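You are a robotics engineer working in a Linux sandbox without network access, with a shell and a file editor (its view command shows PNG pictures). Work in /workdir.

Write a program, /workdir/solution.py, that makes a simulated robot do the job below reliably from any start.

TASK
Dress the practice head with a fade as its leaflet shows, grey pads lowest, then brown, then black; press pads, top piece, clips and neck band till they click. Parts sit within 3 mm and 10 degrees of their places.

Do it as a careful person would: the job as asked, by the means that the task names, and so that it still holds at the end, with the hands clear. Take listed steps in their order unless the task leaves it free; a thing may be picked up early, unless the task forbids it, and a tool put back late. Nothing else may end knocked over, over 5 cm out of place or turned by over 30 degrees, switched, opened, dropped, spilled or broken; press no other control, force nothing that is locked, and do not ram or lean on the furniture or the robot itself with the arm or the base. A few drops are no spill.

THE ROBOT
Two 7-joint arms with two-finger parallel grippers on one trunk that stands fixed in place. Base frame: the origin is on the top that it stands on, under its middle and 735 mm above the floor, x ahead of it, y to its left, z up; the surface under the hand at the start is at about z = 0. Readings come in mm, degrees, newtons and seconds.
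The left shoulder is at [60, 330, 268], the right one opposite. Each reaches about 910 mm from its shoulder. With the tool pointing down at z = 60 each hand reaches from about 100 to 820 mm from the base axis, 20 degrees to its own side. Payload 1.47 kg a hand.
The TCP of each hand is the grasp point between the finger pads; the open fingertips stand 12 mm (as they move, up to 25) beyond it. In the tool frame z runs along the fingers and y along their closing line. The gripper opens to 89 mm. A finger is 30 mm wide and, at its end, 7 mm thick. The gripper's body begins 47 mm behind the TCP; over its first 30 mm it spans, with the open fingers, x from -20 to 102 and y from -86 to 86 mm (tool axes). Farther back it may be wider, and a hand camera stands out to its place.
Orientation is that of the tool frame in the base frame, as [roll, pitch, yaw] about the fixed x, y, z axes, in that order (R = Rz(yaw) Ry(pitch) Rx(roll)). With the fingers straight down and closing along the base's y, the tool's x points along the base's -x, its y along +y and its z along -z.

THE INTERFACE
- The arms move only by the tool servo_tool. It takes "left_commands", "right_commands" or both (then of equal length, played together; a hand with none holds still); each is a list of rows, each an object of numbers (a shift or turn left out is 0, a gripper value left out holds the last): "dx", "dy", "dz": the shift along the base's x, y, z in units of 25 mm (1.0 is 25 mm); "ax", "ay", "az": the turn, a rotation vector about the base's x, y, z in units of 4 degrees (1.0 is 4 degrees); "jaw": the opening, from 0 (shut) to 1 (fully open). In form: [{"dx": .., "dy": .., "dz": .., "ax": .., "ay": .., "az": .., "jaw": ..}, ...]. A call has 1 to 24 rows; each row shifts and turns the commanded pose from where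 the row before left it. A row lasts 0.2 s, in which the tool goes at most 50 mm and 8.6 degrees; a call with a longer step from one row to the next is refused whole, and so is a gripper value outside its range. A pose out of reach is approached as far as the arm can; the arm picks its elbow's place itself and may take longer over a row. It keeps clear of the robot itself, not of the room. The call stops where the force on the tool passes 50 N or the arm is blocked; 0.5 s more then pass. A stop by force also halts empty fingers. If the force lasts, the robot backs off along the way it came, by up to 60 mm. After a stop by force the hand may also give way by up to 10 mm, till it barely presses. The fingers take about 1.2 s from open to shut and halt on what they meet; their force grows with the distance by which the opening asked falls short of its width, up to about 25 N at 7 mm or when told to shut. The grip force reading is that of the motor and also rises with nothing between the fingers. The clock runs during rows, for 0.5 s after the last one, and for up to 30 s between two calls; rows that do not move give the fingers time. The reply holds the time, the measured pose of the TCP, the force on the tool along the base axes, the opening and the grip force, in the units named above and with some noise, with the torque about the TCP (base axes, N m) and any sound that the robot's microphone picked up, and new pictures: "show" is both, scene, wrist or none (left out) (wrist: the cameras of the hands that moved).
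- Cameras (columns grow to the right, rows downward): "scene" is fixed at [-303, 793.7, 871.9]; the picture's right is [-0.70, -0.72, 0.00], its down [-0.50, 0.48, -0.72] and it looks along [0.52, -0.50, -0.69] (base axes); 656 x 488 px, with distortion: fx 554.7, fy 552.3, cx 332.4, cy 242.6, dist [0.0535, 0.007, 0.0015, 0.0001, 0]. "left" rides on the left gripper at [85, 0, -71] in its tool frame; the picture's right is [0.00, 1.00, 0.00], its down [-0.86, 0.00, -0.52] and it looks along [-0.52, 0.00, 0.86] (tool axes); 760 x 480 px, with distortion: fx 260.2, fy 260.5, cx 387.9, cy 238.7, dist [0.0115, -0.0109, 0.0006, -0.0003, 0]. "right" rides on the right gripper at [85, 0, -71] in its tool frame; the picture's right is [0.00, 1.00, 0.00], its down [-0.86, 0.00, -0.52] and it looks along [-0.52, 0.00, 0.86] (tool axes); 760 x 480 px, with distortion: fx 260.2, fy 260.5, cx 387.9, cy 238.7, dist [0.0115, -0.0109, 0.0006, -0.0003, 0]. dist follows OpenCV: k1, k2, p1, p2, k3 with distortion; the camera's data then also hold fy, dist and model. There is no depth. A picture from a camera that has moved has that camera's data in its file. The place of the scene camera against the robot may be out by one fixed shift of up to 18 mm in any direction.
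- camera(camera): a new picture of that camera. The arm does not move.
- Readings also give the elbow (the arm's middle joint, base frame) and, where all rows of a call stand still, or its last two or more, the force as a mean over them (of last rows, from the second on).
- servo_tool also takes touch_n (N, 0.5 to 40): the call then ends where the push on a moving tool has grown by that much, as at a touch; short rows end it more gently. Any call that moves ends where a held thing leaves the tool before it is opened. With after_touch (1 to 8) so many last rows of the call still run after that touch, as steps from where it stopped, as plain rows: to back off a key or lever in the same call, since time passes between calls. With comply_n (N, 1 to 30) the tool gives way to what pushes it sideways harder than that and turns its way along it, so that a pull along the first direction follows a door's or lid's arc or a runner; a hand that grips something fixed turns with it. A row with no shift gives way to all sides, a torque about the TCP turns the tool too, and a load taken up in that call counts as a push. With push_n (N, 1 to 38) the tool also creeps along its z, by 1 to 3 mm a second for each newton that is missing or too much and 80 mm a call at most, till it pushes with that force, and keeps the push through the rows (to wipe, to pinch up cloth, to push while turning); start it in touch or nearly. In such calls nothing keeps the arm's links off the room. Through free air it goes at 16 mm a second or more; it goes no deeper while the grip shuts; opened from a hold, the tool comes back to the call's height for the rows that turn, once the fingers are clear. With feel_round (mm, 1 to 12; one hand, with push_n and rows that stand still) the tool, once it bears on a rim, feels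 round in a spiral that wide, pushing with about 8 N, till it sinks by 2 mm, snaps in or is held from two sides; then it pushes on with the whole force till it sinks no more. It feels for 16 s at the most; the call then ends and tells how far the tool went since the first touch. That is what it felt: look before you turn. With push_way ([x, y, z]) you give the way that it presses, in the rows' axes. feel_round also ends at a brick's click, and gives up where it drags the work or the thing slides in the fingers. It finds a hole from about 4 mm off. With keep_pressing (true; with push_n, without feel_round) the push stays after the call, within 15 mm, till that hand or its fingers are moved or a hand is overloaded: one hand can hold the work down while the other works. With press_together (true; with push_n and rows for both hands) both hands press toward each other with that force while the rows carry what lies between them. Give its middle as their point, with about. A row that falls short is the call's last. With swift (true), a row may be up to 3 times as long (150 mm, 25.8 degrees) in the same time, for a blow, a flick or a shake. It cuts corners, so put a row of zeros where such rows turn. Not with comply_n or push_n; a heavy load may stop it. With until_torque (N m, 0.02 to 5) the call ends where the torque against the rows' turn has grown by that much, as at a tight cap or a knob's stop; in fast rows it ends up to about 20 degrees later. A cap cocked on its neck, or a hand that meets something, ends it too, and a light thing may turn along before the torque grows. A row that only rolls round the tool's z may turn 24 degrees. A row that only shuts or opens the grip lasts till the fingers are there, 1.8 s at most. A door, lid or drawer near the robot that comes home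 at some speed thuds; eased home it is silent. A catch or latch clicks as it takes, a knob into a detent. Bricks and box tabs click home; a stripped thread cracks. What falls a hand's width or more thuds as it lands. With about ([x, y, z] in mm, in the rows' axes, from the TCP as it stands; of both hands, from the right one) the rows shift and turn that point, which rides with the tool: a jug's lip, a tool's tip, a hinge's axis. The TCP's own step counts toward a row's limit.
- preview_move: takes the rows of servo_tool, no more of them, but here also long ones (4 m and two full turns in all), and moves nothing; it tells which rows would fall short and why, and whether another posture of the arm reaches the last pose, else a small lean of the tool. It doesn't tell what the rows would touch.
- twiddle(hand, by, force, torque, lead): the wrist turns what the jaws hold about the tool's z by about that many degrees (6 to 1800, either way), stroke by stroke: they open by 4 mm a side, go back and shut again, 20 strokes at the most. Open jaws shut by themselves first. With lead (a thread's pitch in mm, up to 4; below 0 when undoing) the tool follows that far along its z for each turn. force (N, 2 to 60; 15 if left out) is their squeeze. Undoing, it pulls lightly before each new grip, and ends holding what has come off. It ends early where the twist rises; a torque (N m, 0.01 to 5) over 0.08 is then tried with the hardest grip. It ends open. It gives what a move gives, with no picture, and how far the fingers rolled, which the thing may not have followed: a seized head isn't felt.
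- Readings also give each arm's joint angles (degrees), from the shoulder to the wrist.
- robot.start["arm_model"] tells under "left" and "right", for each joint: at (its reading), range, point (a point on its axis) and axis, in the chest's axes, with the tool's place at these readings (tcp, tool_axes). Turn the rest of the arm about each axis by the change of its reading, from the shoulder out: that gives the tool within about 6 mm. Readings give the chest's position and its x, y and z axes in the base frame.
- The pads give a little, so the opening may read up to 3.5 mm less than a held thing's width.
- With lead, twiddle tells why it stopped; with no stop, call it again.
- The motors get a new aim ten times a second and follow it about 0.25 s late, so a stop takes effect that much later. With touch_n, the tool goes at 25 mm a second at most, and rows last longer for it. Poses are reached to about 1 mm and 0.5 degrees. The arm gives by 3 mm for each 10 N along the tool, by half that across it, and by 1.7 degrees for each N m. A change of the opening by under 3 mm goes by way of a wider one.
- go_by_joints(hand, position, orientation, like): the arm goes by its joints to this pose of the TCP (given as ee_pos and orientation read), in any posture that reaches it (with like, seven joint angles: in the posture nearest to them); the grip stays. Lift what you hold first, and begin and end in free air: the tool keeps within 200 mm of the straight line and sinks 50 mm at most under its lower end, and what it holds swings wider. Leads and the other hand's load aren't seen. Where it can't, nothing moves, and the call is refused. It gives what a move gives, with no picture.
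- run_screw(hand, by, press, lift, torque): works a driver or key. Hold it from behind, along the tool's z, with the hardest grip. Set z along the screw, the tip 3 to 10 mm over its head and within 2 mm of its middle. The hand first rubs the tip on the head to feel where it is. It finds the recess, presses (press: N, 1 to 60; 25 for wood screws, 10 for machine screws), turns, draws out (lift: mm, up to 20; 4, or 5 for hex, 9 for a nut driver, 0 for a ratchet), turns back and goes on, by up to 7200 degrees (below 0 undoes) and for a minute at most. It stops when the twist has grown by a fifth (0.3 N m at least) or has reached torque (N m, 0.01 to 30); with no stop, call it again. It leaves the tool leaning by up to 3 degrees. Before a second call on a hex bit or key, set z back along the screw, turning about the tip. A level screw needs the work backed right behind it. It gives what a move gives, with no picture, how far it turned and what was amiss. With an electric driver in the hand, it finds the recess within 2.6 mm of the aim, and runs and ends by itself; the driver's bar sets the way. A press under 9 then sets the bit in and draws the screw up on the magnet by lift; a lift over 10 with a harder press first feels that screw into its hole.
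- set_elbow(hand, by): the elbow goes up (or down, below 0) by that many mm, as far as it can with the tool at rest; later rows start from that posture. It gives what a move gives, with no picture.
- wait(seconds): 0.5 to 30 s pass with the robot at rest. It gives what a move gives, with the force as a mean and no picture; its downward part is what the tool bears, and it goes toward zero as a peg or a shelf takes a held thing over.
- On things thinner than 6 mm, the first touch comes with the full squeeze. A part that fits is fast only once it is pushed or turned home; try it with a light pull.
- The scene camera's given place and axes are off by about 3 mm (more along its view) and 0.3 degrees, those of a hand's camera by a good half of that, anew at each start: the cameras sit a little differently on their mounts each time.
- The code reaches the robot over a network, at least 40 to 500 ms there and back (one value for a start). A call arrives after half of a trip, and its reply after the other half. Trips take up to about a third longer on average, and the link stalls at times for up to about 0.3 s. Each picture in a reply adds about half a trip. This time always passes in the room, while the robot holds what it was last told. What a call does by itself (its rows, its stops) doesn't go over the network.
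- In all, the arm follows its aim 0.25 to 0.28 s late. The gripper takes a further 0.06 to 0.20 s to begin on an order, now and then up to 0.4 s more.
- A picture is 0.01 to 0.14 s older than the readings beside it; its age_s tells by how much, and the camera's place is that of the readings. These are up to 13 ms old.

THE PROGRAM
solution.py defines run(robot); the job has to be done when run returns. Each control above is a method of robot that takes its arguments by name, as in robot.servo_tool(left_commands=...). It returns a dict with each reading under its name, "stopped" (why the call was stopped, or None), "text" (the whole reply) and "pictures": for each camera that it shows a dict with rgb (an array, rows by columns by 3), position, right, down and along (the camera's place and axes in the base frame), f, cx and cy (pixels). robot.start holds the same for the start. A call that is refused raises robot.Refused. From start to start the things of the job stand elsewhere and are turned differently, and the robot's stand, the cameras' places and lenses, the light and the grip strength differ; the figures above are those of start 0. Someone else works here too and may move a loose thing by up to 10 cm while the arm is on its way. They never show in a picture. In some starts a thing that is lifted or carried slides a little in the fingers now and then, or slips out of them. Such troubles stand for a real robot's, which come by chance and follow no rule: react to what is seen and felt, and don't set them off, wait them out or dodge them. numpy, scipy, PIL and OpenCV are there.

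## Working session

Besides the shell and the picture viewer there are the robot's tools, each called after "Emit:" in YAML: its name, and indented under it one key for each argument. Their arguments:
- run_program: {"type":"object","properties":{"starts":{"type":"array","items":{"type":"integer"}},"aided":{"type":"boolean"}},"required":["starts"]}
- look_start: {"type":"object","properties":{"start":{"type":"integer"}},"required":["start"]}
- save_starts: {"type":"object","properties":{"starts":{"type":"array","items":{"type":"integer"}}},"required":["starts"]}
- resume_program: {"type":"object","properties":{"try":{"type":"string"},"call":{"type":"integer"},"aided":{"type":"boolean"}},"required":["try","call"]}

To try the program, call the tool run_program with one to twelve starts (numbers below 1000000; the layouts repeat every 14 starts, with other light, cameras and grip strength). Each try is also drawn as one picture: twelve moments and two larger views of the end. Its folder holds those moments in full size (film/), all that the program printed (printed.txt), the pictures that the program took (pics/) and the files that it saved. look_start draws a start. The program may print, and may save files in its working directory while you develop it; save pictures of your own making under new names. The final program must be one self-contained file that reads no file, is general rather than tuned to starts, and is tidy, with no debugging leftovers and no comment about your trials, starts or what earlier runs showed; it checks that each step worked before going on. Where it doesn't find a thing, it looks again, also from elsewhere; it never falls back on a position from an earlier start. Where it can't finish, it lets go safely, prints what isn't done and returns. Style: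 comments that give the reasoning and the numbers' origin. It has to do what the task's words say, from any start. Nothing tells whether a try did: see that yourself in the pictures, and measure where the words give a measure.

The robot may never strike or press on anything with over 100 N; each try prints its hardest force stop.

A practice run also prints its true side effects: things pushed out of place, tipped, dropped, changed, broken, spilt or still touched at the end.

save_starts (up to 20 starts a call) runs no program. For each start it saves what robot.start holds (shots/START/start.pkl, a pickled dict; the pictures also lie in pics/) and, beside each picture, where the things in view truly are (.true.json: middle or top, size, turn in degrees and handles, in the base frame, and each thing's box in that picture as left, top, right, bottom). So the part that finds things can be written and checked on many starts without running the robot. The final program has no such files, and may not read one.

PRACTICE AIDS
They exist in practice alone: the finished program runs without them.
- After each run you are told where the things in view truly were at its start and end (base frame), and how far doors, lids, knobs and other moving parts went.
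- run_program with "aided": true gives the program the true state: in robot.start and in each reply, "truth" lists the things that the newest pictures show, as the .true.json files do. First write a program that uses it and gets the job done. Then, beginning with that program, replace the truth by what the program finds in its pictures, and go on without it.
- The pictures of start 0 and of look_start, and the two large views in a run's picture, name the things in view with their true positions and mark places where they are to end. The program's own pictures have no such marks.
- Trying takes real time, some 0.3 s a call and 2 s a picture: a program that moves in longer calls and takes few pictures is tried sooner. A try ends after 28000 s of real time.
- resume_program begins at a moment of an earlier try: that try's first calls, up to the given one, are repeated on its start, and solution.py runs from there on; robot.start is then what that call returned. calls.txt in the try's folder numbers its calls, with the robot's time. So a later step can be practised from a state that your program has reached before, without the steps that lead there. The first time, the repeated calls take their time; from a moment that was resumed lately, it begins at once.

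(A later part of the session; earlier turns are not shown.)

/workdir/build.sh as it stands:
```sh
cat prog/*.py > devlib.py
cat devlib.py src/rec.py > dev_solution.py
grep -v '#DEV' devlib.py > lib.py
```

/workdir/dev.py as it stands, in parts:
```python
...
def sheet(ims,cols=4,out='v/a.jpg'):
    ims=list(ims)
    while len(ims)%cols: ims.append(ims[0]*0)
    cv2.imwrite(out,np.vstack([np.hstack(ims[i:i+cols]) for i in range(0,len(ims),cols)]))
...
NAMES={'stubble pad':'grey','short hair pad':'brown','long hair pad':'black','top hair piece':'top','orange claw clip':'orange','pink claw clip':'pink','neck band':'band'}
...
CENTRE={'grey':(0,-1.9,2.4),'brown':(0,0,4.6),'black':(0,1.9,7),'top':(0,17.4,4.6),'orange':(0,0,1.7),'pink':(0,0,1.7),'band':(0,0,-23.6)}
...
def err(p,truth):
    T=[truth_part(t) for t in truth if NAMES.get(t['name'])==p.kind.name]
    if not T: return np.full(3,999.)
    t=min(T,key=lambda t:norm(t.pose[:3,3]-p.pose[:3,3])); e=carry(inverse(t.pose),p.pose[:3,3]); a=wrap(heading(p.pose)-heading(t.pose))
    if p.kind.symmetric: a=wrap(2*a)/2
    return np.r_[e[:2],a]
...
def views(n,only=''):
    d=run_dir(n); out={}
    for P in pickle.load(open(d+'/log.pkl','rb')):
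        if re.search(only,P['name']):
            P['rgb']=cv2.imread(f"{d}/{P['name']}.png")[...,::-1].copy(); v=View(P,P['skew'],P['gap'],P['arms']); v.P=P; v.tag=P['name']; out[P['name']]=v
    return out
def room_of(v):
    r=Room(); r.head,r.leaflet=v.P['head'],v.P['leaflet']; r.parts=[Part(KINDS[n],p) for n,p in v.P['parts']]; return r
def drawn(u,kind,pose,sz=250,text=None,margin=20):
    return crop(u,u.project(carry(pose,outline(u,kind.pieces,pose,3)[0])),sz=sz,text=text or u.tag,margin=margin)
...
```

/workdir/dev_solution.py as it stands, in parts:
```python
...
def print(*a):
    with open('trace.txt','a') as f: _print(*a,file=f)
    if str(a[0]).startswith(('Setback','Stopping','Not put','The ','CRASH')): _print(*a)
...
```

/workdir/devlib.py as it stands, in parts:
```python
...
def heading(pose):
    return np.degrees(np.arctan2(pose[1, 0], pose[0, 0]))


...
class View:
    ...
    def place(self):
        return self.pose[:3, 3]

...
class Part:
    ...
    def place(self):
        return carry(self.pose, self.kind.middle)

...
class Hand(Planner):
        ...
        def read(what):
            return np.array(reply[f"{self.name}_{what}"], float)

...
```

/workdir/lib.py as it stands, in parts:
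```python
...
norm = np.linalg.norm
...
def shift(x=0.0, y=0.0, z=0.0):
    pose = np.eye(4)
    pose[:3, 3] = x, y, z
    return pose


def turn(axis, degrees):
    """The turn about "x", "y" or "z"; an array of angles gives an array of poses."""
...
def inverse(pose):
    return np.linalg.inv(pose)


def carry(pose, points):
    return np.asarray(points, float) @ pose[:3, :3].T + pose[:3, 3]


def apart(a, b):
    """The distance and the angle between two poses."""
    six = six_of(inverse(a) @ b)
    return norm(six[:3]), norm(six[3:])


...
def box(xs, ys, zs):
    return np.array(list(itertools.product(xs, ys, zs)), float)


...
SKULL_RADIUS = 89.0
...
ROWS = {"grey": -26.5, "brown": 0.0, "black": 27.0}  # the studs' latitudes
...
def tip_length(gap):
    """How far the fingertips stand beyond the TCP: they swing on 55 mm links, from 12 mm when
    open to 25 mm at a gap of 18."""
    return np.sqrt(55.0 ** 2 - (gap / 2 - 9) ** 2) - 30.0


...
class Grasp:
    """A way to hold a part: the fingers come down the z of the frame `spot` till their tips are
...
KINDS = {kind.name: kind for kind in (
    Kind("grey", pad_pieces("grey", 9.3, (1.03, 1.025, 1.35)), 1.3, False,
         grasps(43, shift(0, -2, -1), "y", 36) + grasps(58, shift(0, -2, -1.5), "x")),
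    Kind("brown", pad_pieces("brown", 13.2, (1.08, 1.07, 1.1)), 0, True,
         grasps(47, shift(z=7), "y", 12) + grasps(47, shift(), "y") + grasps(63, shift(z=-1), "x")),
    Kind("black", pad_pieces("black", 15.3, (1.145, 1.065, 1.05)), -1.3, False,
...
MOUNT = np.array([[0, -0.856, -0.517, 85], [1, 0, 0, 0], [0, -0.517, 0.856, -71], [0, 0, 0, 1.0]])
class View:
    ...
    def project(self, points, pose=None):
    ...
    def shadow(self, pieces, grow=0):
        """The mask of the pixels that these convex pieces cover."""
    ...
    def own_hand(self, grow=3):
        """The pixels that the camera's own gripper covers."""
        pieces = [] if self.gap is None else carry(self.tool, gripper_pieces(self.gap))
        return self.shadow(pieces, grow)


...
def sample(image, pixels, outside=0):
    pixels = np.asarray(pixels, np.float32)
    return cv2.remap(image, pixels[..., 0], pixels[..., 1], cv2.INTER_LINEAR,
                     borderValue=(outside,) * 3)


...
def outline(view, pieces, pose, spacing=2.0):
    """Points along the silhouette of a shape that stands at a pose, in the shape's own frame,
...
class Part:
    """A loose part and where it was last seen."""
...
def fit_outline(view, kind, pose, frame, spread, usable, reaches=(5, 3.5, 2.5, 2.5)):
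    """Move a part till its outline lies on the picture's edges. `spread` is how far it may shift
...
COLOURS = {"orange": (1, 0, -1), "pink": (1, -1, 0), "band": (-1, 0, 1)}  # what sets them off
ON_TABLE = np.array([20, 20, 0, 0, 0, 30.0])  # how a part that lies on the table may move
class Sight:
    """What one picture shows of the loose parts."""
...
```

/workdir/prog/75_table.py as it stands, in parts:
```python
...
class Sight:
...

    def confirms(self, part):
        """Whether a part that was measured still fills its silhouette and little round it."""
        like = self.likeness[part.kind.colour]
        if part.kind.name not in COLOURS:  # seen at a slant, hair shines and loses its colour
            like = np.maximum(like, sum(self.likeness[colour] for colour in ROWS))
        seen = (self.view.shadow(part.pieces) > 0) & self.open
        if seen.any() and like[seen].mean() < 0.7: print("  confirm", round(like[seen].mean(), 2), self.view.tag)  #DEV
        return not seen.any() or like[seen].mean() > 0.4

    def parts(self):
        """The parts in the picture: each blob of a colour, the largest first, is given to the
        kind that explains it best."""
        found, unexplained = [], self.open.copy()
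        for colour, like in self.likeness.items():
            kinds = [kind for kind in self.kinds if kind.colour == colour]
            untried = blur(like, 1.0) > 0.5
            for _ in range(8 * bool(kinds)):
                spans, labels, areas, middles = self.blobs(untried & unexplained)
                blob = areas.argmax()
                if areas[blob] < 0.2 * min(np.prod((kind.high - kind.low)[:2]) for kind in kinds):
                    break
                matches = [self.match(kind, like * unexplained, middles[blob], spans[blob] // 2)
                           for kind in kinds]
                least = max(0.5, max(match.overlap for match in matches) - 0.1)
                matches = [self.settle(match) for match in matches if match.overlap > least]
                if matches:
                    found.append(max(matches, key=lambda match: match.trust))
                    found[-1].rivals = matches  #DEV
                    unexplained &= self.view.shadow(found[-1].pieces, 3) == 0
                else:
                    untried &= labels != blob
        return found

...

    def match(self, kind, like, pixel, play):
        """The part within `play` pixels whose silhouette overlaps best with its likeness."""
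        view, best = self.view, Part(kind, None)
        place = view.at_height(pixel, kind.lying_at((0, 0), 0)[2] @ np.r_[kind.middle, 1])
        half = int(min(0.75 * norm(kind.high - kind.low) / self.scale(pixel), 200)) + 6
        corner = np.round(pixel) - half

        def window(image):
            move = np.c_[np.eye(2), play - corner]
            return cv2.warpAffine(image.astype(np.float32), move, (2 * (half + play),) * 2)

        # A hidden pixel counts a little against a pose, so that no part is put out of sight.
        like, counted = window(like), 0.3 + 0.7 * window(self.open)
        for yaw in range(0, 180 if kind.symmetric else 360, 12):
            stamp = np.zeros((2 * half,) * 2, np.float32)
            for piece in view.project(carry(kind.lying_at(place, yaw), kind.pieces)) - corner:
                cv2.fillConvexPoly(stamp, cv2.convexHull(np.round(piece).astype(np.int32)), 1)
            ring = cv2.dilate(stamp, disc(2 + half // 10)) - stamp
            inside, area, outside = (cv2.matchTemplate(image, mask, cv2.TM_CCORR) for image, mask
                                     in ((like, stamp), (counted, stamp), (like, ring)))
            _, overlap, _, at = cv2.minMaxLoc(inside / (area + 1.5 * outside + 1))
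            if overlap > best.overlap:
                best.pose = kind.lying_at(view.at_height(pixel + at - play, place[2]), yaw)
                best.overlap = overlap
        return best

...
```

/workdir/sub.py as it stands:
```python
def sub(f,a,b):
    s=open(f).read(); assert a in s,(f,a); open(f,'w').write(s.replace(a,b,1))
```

View /workdir/v/a.jpg

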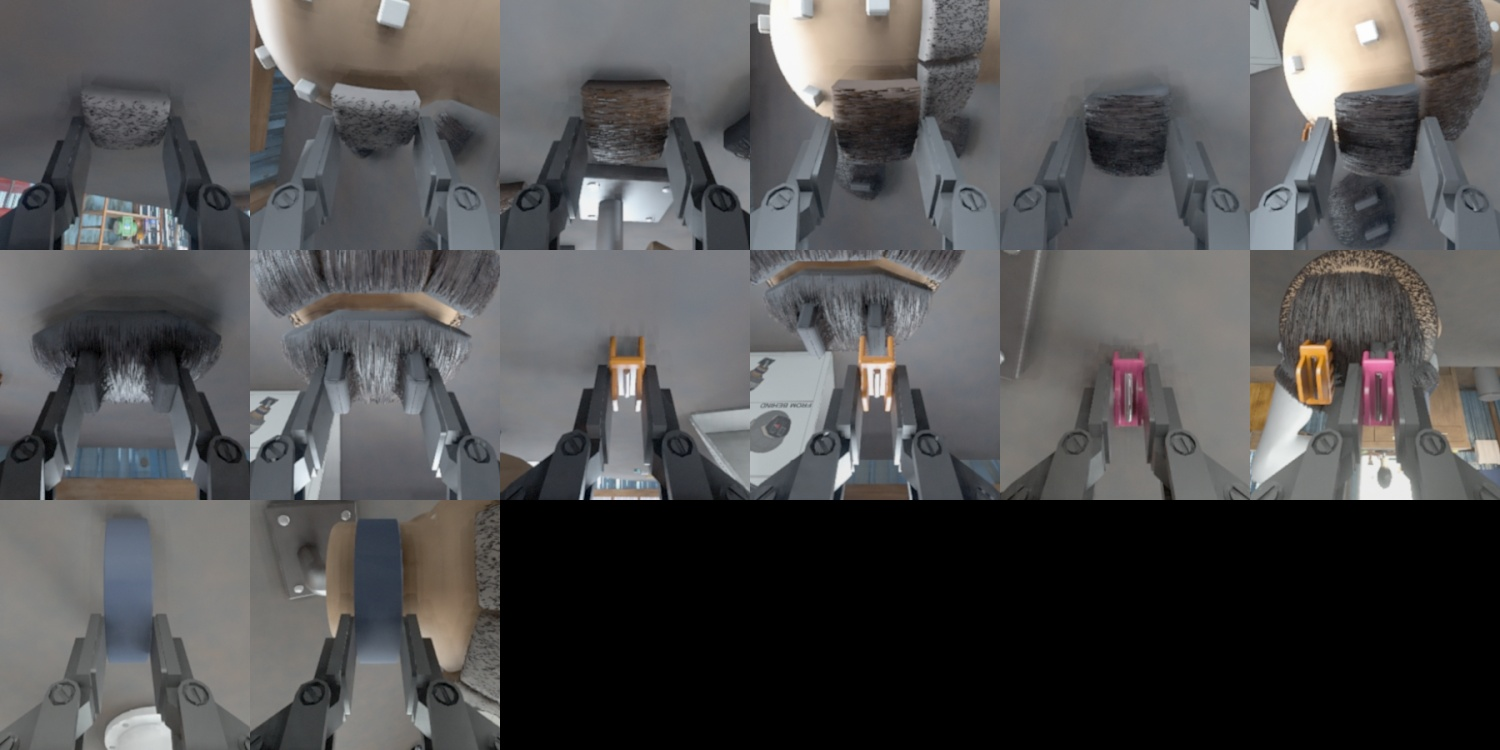

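```bash
cd /workdir && cat > prog/78_held.py <<'E'


# ----------------------------------------------------------------------- a part in the fingers

class Hold:
    """A part in a hand. The first picture is taken as it is grasped, while its pose is known;
    later ones are compared with that to see how far it has slid."""

    HALF, PLAY = 10, 32  # half a patch's width and how far it is looked for, in pixels

    def __init__(self, kind, grasp, pose, view):
        self.kind, self.grasp, self.view = kind, grasp, view
        self.first = self.pose = pose  # in the tool frame

    def patches(self, now):
        """Points on the part's outline and on its face, in the tool frame, each with a map of how
        well the patch round it matches the new picture nearby."""
        before, pieces = self.view, carry(self.first, self.kind.pieces)
        mask = before.shadow(carry(before.tool, pieces), 3) & (1 - before.own_hand(2))
        # An edge may be light on dark in one picture and dark on light in the next.
        marks = [(point, "slope") for point in outline(before, pieces, before.tool, 10)[0]]
        if self.kind.colour in ROWS:
            middle = carry(self.first, [0, 0, -SKULL_RADIUS])
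            marks += [(top, "detail") for top in pieces[:, 1::2].mean(1)
                      if (top - middle) @ (MOUNT[:3, 3] - top) > 0]
        for point, look in marks:
            def cut(image, half):
                return cv2.getRectSubPix(image.astype(np.float32), (2 * half + 1,) * 2,
                                         tuple(before.project(carry(before.tool, point))))

            counted = np.round(cut(mask, self.HALF))
            if counted.mean() > 0.45:
                yield point, np.nan_to_num(cv2.matchTemplate(
                    cut(getattr(now, look), self.HALF + self.PLAY),
                    cut(getattr(before, look), self.HALF), cv2.TM_CCOEFF_NORMED, mask=counted))

    def update(self, now):
        """Follow the part in a new picture: its patches vote on how it has moved. Between flat
        pads it can only slide along them and pivot."""
        found = list(self.patches(now))
        if not found:
            return
        points, maps = map(np.array, zip(*found))
        pivot, pixels = shift(z=tip_length(self.grasp.width) - 4), now.project(carry(now.tool, points))

        def votes(trials):
            moves = pivot @ turn("y", trials[:, 2]) @ inverse(pivot)
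            moves[:, [0, 2], 3] += trials[:, :2]
            moved = (moves[:, :3] @ np.c_[points, np.ones(len(points))].T).transpose(2, 0, 1)
            steps = now.project(carry(now.tool, moved)) - pixels[:, None]
            likeness = [sample(image, step[None] + self.PLAY)[0] for image, step in zip(maps, steps)]
            return moves, np.mean(likeness, 0) - 0.004 * norm(trials, axis=1), steps

        trials = box(np.arange(-10, 10.1, 1), np.arange(-4, 12.1, 0.5), np.arange(-18, 19, 2))
        for step in (0.3, 0.1, 0):
            moves, score, steps = votes(trials)
            best = score.argmax()
            trials = trials[best] + step * box(*[range(-5, 6)] * 3)
        # Along the camera's line of sight the pose is unsure by a millimetre or two, so it is
        # only changed for a move that shows in the picture.
        known = now.project(carry(now.tool @ self.pose @ inverse(self.first), points)) - pixels
        moved = norm(steps[:, best] - known, axis=1).mean()
        self.dev = (trials.mean(0), score[best], votes(np.zeros((1, 3)))[1][0], moved, len(points))  #DEV
        if score[best] < 0.3 or moved > 1.5: print("  slid", *[np.round(x, 2) for x in self.dev], now.tag)  #DEV
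        if score[best] > 0.25 and moved > 1.5:
            self.pose = moves[best] @ self.first
E
sh build.sh; cat > t_hold.py <<'E'
from dev import *
import sys,devlib
devlib.print=lambda *a:0
R={}; tt=[]
for r in sys.argv[1:]:
    V=views(r,'pick_up|set_on|mount|put_down|turn_over')
    for n,v in V.items():
        h=v.P['hold']
        if h and h[3] in V and h[3]!=n and v.P['gap']>5:
            k=KINDS[h[0]]; H=Hold(k,Grasp(v.P['gap'],np.eye(4),0,0),h[1],V[h[3]]); t=time.time(); H.update(v); tt.append(time.time()-t)
            x,s,s0,m,c=H.dev; R.setdefault(k.name,[]).append([*abs(x),s,s0,m,c])
            if m>1.2 or s<.3: print(r,n,k.name,x,'%.2f %.2f moved %.1f'%(s,s0,m),c)
for k,x in R.items(): print(k,len(x),np.median(x,0),np.max(x,0)[:3])
print(np.mean(tt))
E
python t_hold.py 11.0 11.2 11.3
```

```text
11.3 185_put_down grey [-0.2  2.4  2.3] 0.40 0.19 moved 2.3 57
11.3 251_mount brown [-1.3  0.5 -0.2] 0.21 0.10 moved 1.5 52
11.3 254_set_on brown [-1.3  0.5 -0.1] 0.22 0.09 moved 1.5 52
grey 21 [ 0.    0.    0.    0.63  0.63  0.   49.  ] [0.6 2.4 2.3]
brown 20 [ 0.    0.    0.    0.41  0.41  0.   53.5 ] [1.3 0.7 2. ]
black 13 [ 0.   0.   0.   0.5  0.5  0.  62. ] [0. 0. 0.]
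top 4 [  0.     0.     0.     0.43   0.43   0.   103.  ] [0. 0. 0.]
orange 4 [ 0.15  0.05  0.3   0.52  0.5   0.29 10.5 ] [0.3 0.2 0.7]
pink 2 [0.   0.   0.   0.72 0.72 0.   9.  ] [0. 0. 0.]
band 2 [ 0.3   0.3   0.2   0.88  0.84  0.94 40.  ] [0.3 0.3 0.2]
0.2557268865180738
```

```bash
cd /workdir && cat > t.py <<'E'
from dev import *
V=views('11.3','pick_up|set_on|mount|put_down'); ims=[]
for n,v in V.items():
    h=v.P['hold']
    if not h: continue
    def tr(u):
        c=carry(u.tool@h[1],CENTRE[h[0]]); T=[t for t in u.P['truth'] if NAMES.get(t['name'])==h[0]]; t=min(T,key=lambda t:norm(t['centre']-c))
        return np.r_[(t['centre']-c)@u.tool[:3,:3], t.get('tilt',0)-np.degrees(np.arccos((u.tool@h[1])[2,2]))]
    print(n,h[0],tr(v)-tr(V[h[3]]),'g',-v.tool[2,:3],v.P['gap'],V[h[3]].P['gap'])
    if n[:3] in('185','251','254'):
        for u in (V[h[3]],v): ims.append(drawn(u,KINDS[h[0]],u.tool@h[1],sz=330,margin=40))
sheet(ims[:4],4)
E
python t.py
```

```text
041_mount grey [-1.6  -0.18  0.58  0.68] g [ 0.45 -0.66  0.6 ] 43.0 43.0
044_set_on grey [-1.2   0.05  0.13  0.69] g [ 0.45 -0.66  0.6 ] 43.0 43.0
089_put_down grey [ 0.1   0.68 -0.7   1.1 ] g [-0.    0.02  1.  ] 42.7 42.7
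106_mount grey [-0.07 -0.45 -0.55  0.83] g [ 0.   -0.75  0.66] 42.9 42.9
109_set_on grey [ 0.28 -0.5  -0.61  0.88] g [-0.   -0.75  0.66] 42.9 42.9
132_put_down grey [-0.43  0.46 -0.36  0.97] g [ 0.61 -0.    0.79] 57.0 57.0
185_put_down grey [1.18 2.18 0.62 1.07] g [0.43 0.   0.9 ] 56.1 57.1
204_mount grey [ 1.44 -1.18  0.17  2.53] g [0.32 0.66 0.68] 43.0 43.0
207_set_on grey [ 1.19 -1.41 -0.06  2.51] g [0.32 0.66 0.68] 43.0 43.0
251_mount brown [ 1.52 -0.92 -1.72 -1.53] g [ 0.57 -0.37  0.73] 46.5 46.5
254_set_on brown [ 1.45 -1.15 -2.13 -1.51] g [ 0.57 -0.37  0.73] 46.5 46.5
291_mount brown [ 0.36 -2.5  -0.45  1.33] g [0.19 0.37 0.91] 46.7 46.7
294_set_on brown [ 0.72 -1.69  0.11  1.35] g [0.19 0.37 0.91] 46.7 46.7
325_mount brown [-0.09  0.82 -0.12  0.43] g [0.57 0.38 0.73] 46.3 46.3
328_set_on brown [-0.5   0.1   0.01  0.44] g [0.57 0.38 0.73] 46.3 46.3
```

View /workdir/v/a.jpg

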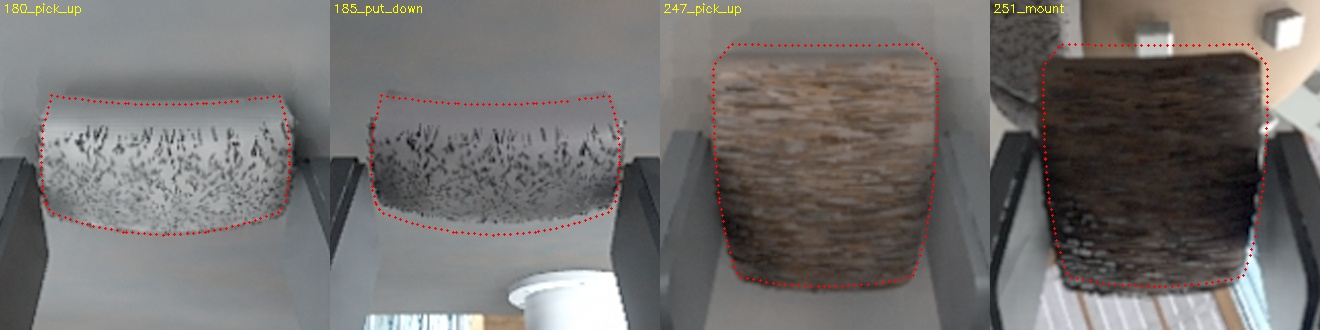

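```bash
cd /workdir && cat > t.py <<'E'
from dev import *
rng=np.random.default_rng(0); R=[]
for r in ('11.0','11.2','11.3'):
    V=views(r,'pick_up')
    for n,v in V.items():
        room=room_of(v)
        p=min(room.parts,key=lambda p:norm(p.place-carry(v.tool,[0,0,60])))
        if not 55<carry(inverse(v.tool),p.place)[2]<100: continue
        S=Sight(v,room); k=p.kind
        def test(pose):
            q,f=fit_outline(v,k,pose,shift(*carry(pose,k.middle)),ON_TABLE,S.open)
            like=S.likeness[k.colour] if k.name in COLOURS else sum(S.likeness[c] for c in ROWS)
            a=v.shadow(carry(q,k.pieces))>0; ring=(v.shadow(carry(q,k.pieces),12)>0)&~(v.shadow(carry(q,k.pieces),3)>0)
            return q,[*apart(q,pose),f,like[a&S.open].mean(),like[ring&S.open].mean()]
        q,x=test(p.pose); a=rng.uniform(0,6.3); y=test(shift(10*np.cos(a),10*np.sin(a))@p.pose)[1]; y2=test(shift(*10*v.tool[:2,0]*rng.choice([-1,1]))@p.pose)[1]
        print(r,n[:3],k.name[:4],err(p,v.P['truth']).round(1),err(Part(k,q),v.P['truth']).round(1),np.round(x,2),np.round(y,2)[[0,2,4]],np.round(y2,2)[[0,2,4]])
E
python t.py | sed 's/  */ /g'; grep -h "seen" runs/011*/trace.txt | awk '{for(i=1;i<=NF;i++) if($i=="moved" && $(i+1)>8) print}'
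```

```text
11.0 030 grey [ 0.9 -0.5 0.3] [-0.1 -1.1 0.1] [1.14 0.25 0.61 0.95 0.02] [3.31 0.28 0.24] [2.56 0.36 0.01]
11.0 060 grey [ 1. -0.5 -0.1] [ 2.1 -0.5 -0.2] [1.16 0.08 0.75 1. 0.03] [1. 0.32 0.47] [1.23 0.5 0.32]
11.0 089 grey [0.7 0.1 0.4] [0.7 0. 0.3] [0.11 0.12 0.68 1. 0.01] [2.5 0.47 0.25] [1.59 0.47 0.25]
11.0 122 brow [-0.3 0.2 0.4] [-1.1 0.4 0.8] [0.88 0.32 0.72 0.99 0.04] [1.04 0.15 0.36] [1.42 0.48 0.19]
11.0 156 brow [ 0.4 0.1 -0.8] [ 0.8 0.2 -0.5] [0.34 0.25 0.58 0.94 0.04] [2.2 0.29 0.19] [0.18 0.29 0.18]
11.0 192 brow [0.5 1.5 0.1] [ 0. -0.7 -0.2] [2.31 0.26 0.81 0.76 0.01] [1.62 0.15 0.51] [5.8 0.8 0.01]
11.0 211 brow [-0.9 1.5 -0.6] [-0.5 1.3 -0.5] [0.45 0.1 0.5 0.87 0.01] [2.08 0.11 0.28] [1.17 0.27 0.2 ]
11.0 237 blac [ 0.1 -1.4 -0.5] [ 0.7 -1.3 -1. ] [0.58 0.45 0.54 0.96 0.01] [2.22 0.18 0.27] [0.88 0.31 0.17]
11.0 262 blac [-0.3 -0.7 -2. ] [-0.6 -1.1 -2.3] [0.5 0.3 0.42 0.96 0.01] [1.23 0.24 0.17] [0.96 0.24 0.17]
11.0 293 blac [ 0.2 -1.1 -0.8] [ 0.5 -1.5 -0.1] [0.44 0.66 0.71 0.96 0. ] [1.84 0.41 0.15] [0.73 0.35 0.24]
11.0 320 top [0.4 1. 0.1] [ 0.5 1.2 -0.1] [0.18 0.2 0.52 0.98 0.06] [2.97 0.3 0.29] [1.17 0.18 0.36]
11.0 345 oran [-1.6 -0.4 0.3] [-1.5 -0.5 -0.1] [0.09 0.43 0.97 0.8 0. ] [4.01 0.39 0.15] [0.24 0.61 0.1 ]
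11.0 367 pink [ 0.4 -0.8 -0.1] [ 0.1 -0.7 0.4] [0.34 0.48 0.9 0.82 0. ] [1.39 0.3 0.25] [4.57 0.62 0.07]
11.0 389 band [-0.5 -0.2 0.3] [-0.5 0. 0.3] [0.18 0.06 0.85 0.98 0. ] [6.22 0.58 0. ] [9.99 0.85 0. ]
11.2 030 grey [-0.5 -1.6 0.2] [-0.4 -1.5 0.3] [0.11 0.07 0.61 0.93 0.01] [1.38 0.28 0.21] [1.97 0.37 0.14]
11.2 062 grey [ 0.2 -0.1 -0.3] [-0.4 0. 0.1] [0.62 0.32 0.79 1. 0.02] [1.13 0.25 0.35] [1.53 0.49 0.2 ]
11.2 088 grey [-0. -0.8 0. ] [ 1. -0.2 0.3] [1.18 0.24 0.81 1. 0.06] [2.21 0.32 0.26] [2.34 0.49 0.2 ]
11.2 124 brow [-0. -1. -0.1] [ 0.8 -1.4 -0.1] [0.96 0.04 0.63 0.94 0.02] [0.86 0.33 0.31] [0.85 0.39 0.33]
11.2 151 brow [-0.9 0.4 -1.1] [-0.8 0.2 -0.9] [0.13 0.19 0.48 0.95 0.03] [3.86 0.33 0.32] [1.2 0.2 0.33]
11.2 179 brow [-0.6 -0.8 0.1] [ 0.7 -0.3 -0.4] [1.44 0.57 0.64 0.95 0.01] [1.48 0.08 0.32] [0.92 0.35 0.18]
11.2 198 brow [-0.5 1.4 -0.2] [-0. 1.2 0.3] [0.5 0.54 0.73 0.89 0.01] [1.52 0.08 0.32] [0.19 0.37 0.17]
11.2 226 blac [ 0.4 -1. -2. ] [-0.1 -0.6 -1. ] [0.63 1.03 0.43 0.96 0. ] [0.8 0.14 0.31] [0.61 0.24 0.21]
11.2 257 blac [ 1.2 -1.3 -0.3] [ 1.2 -1.1 -1.7] [0.2 1.32 0.57 0.97 0. ] [2.34 0.37 0.19] [1.27 0.37 0.19]
11.2 284 blac [ 0.5 -1.5 -0.5] [ 0.7 -0.6 0. ] [0.88 0.46 0.75 0.88 0.02] [3.42 0.14 0.24] [8.2 0.76 0.01]
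11.2 303 blac [-0.4 0. -0.7] [-1.5 0. -0.4] [1.19 0.39 0.53 0.96 0.01] [2.2 0.39 0.18] [1.68 0.35 0.17]
11.2 328 top [0.5 0.6 0.1] [ 0.2 0.8 -0.2] [0.45 0.27 0.44 0.9 0.03] [1.2 0.15 0.28] [2.03 0.18 0.09]
11.2 359 oran [0.3 0.5 0.2] [ 0.9 1.1 -0.8] [0.85 0.93 0.86 0.64 0. ] [3.71 0.15 0.08] [1.75 0.52 0. ]
11.2 370 oran [ 0.2 0.5 -0.4] [ 0.9 1.4 -0.9] [1.15 0.45 0.88 0.63 0. ] [4.04 0.19 0.08] [1.51 0.57 0. ]
11.2 381 oran [ 0.3 0.3 -0.4] [ 0.8 1.4 -1.1] [1.21 0.71 0.87 0.68 0. ] [8.86 0.87 0. ] [0.41 0.53 0. ]
11.2 404 pink [-0. -1.3 -0.6] [-0. -1.5 -0.6] [0.11 0.06 0.78 0.57 0. ] [3.97 0.23 0.09] [8.21 0.77 0. ]
11.2 413 pink [-0.9 -1. -0.3] [ 0. -1. -0.6] [0.89 0.27 0.76 0.56 0. ] [2.26 0.11 0.2 ] [8.28 0.75 0. ]
11.2 424 pink [-1.1 -1.6 -0.8] [ 0.1 -1.3 -0.8] [1.19 0. 0.76 0.56 0. ] [10.39 0.74 0. ] [7.79 0.74 0. ]
11.2 433 pink [-1.1 -1.3 -0.1] [-0.3 -1.2 -0.2] [0.79 0.08 0.77 0.55 0. ] [9.75 0.76 0. ] [8.17 0.76 0. ]
11.2 442 pink [-0.3 -0.9 -0.5] [-0.3 -1.7 -0.6] [0.81 0.11 0.77 0.55 0. ] [3.77 0.09 0.19] [7.43 0.77 0. ]
11.2 451 pink [ 0.2 -1.3 -0.5] [ 0.1 -1.2 -0.9] [0.04 0.33 0.76 0.54 0. ] [2.24 0.07 0.23] [8.12 0.76 0. ]
11.2 460 pink [-1.2 -0.9 -0.7] [ 0. -1.6 -1. ] [1.41 0.27 0.75 0.55 0. ] [9.85 0.75 0. ] [7.54 0.75 0. ]
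11.3 031 grey [ 1.4 -0.8 -0.1] [ 1.4 -0.6 0.1] [0.16 0.15 0.82 1. 0.16] [1.47 0.32 0.41] [0.84 0.48 0.3 ]
11.3 068 grey [-0.2 0.3 -0.1] [-0.9 0.8 0.1] [0.93 0.19 0.65 1. 0.01] [3.14 0.27 0.24] [1.79 0.44 0.24]
11.3 100 grey [ 0. 0. -0.1] [ 0.6 -0.2 -0.4] [0.58 0.27 0.7 0.99 0.01] [0.97 0.21 0.29] [1.64 0.45 0.18]
11.3 126 grey [-0.3 0.1 -0.3] [-0.5 0.3 -0.6] [0.29 0.34 0.69 0.74 0. ] [3.67 0.34 0.13] [7.74 0.67 0. ]
11.3 143 grey [ 0.2 0.4 -0. ] [-0.7 0.2 0.4] [0.95 0.4 0.75 1. 0.01] [1.68 0.45 0.23] [0.97 0.4 0.2 ]
11.3 177 grey [-1.1 -0.3 0. ] [-1.6 -1.4 -0. ] [1.19 0.03 0.74 0.96 0.09] [1.07 0.34 0.32] [0.89 0.32 0.32]
11.3 196 grey [ 0.6 1.4 -0. ] [0.6 1.3 0.1] [0.07 0.14 0.85 1. 0.19] [3.68 0.39 0.41] [2.62 0.55 0.3 ]
11.3 224 brow [0.7 0.8 0.1] [1. 0.7 0.4] [0.32 0.23 0.68 0.93 0.02] [1.8 0.3 0.27] [1.53 0.48 0.27]
11.3 244 brow [ 0.5 0.1 -0.6] [-0.5 0.1 -0.6] [1. 0.01 0.59 0.96 0.01] [2.21 0.14 0.27] [0.25 0.33 0.17]
11.3 281 brow [ 0.1 -0.9 0.1] [ 0.3 -1. 0.6] [0.23 0.48 0.79 0.97 0.04] [1.42 0.18 0.27] [0.59 0.45 0.15]
11.3 319 brow [-0.2 0.3 -0.6] [-0.9 0.2 -0.6] [0.68 0.04 0.69 0.94 0.01] [0.82 0.1 0.3 ] [0.08 0.29 0.17]
```

```bash
cd /workdir && python - <<'E'
from sub import sub
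f='prog/75_table.py'
s=open(f).read()
a=s.index('    def confirms('); b=s.index('    def parts(')
s=s[:a]+'''    def confirms(self, part):
        """Whether a part that was measured still lies at that place."""
        like = self.likeness[part.kind.colour]
        if part.kind.name not in COLOURS:  # seen at a slant, hair shines and loses its colour
            like = np.maximum(like, sum(self.likeness[colour] for colour in ROWS))
        now = self.match(part.kind, like, self.view.project(part.place), 30, [heading(part.pose)])
        self.dev = now.overlap, now.overlap > 0 and norm(now.place - part.place)  #DEV
        if self.dev[0] < 0.55 or self.dev[1] > 3: print("  confirm", np.round(self.dev, 2).tolist(), self.view.tag)  #DEV
        return now.overlap > 0.4 and norm(now.place - part.place) < 6

'''+s[b:]
open(f,'w').write(s)
sub(f,"def match(self, kind, like, pixel, play):","def match(self, kind, like, pixel, play, yaws=None):")
sub(f,"for yaw in range(0, 180 if kind.symmetric else 360, 12):","for yaw in yaws or range(0, 180 if kind.symmetric else 360, 12):")
E
sh build.sh; cat > t.py <<'E'
from dev import *
import devlib
devlib.print=lambda *a:0
R={}
for r in ('11.0','11.2','11.3','13.0','14.0','14.2'):
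    V=views(r,'pick_up')
    for n,v in V.items():
        room=room_of(v)
        p=min(room.parts,key=lambda p:norm(p.place-carry(v.tool,[0,0,60])))
        if not 55<carry(inverse(v.tool),p.place)[2]<100: continue
        S=Sight(v,room); S.confirms(p); a=S.dev; S.confirms(Part(p.kind,shift(*10*v.tool[:2,0])@p.pose)); R.setdefault(p.kind.name,[]).append([*a,S.dev[1]])
for k,x in R.items(): print(k,len(x),np.min(x,0),np.median(x,0),np.max(x,0))
E
python t.py
```

```text
grey 15 [0.68 0.31 6.09] [ 0.85  0.85 10.16] [ 0.9  19.96 11.21]
brown 14 [0.67 0.64 4.63] [0.87 1.02 9.75] [ 0.92  5.22 10.94]
black 9 [0.75 0.   9.46] [ 0.9   1.   10.39] [ 0.92  1.85 11.17]
top 4 [0.84 0.71 7.48] [0.87 0.98 9.15] [ 0.9   1.4  10.18]
orange 5 [0.63 0.71 7.04] [0.69 0.79 9.14] [ 0.75  1.45 12.41]
pink 9 [0.52 0.67 1.78] [0.54 2.54 4.46] [ 0.76  3.97 10.9 ]
band 2 [ 0.96  0.   11.9 ] [ 0.97  0.03 11.92] [ 0.97  0.06 11.93]
```

```bash
cd /workdir && python - <<'E'
f='prog/75_table.py'
s=open(f).read()
a=s.index('        now = self.match(part.kind, like'); b=s.index('    def parts(')
s=s[:a]+'''        pixel, yaws = self.view.project(part.place), [heading(part.pose)]
        there, nearby = (self.match(part.kind, like, pixel, play, yaws).overlap for play in (4, 30))
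        self.dev = there, nearby - there  #DEV
        if there < 0.55 or nearby - there > 0.03: print("  confirm", np.round(self.dev, 2).tolist(), self.view.tag)  #DEV
        return there > max(0.4, nearby - 0.08)

'''+s[b:]
open(f,'w').write(s)
E
sh build.sh; sed -i 's/a=S.dev; /a=S.dev; a[1]>.03 and print(r,n,a); /' t.py; python t.py
```

```text
grey 15 [0.68 0.   0.01] [0.85 0.   0.21] [0.9  0.01 0.24]
brown 14 [0.67 0.   0.  ] [0.87 0.   0.14] [0.92 0.   0.18]
black 9 [0.75 0.   0.05] [0.9  0.   0.19] [0.92 0.   0.22]
top 4 [0.84 0.   0.05] [0.87 0.   0.1 ] [0.9  0.   0.13]
orange 5 [0.63 0.   0.01] [0.69 0.   0.01] [0.75 0.   0.23]
pink 9 [0.52 0.   0.  ] [0.54 0.   0.  ] [0.76 0.   0.22]
band 2 [0.96 0.   0.08] [0.97 0.   0.09] [0.97 0.   0.1 ]
```

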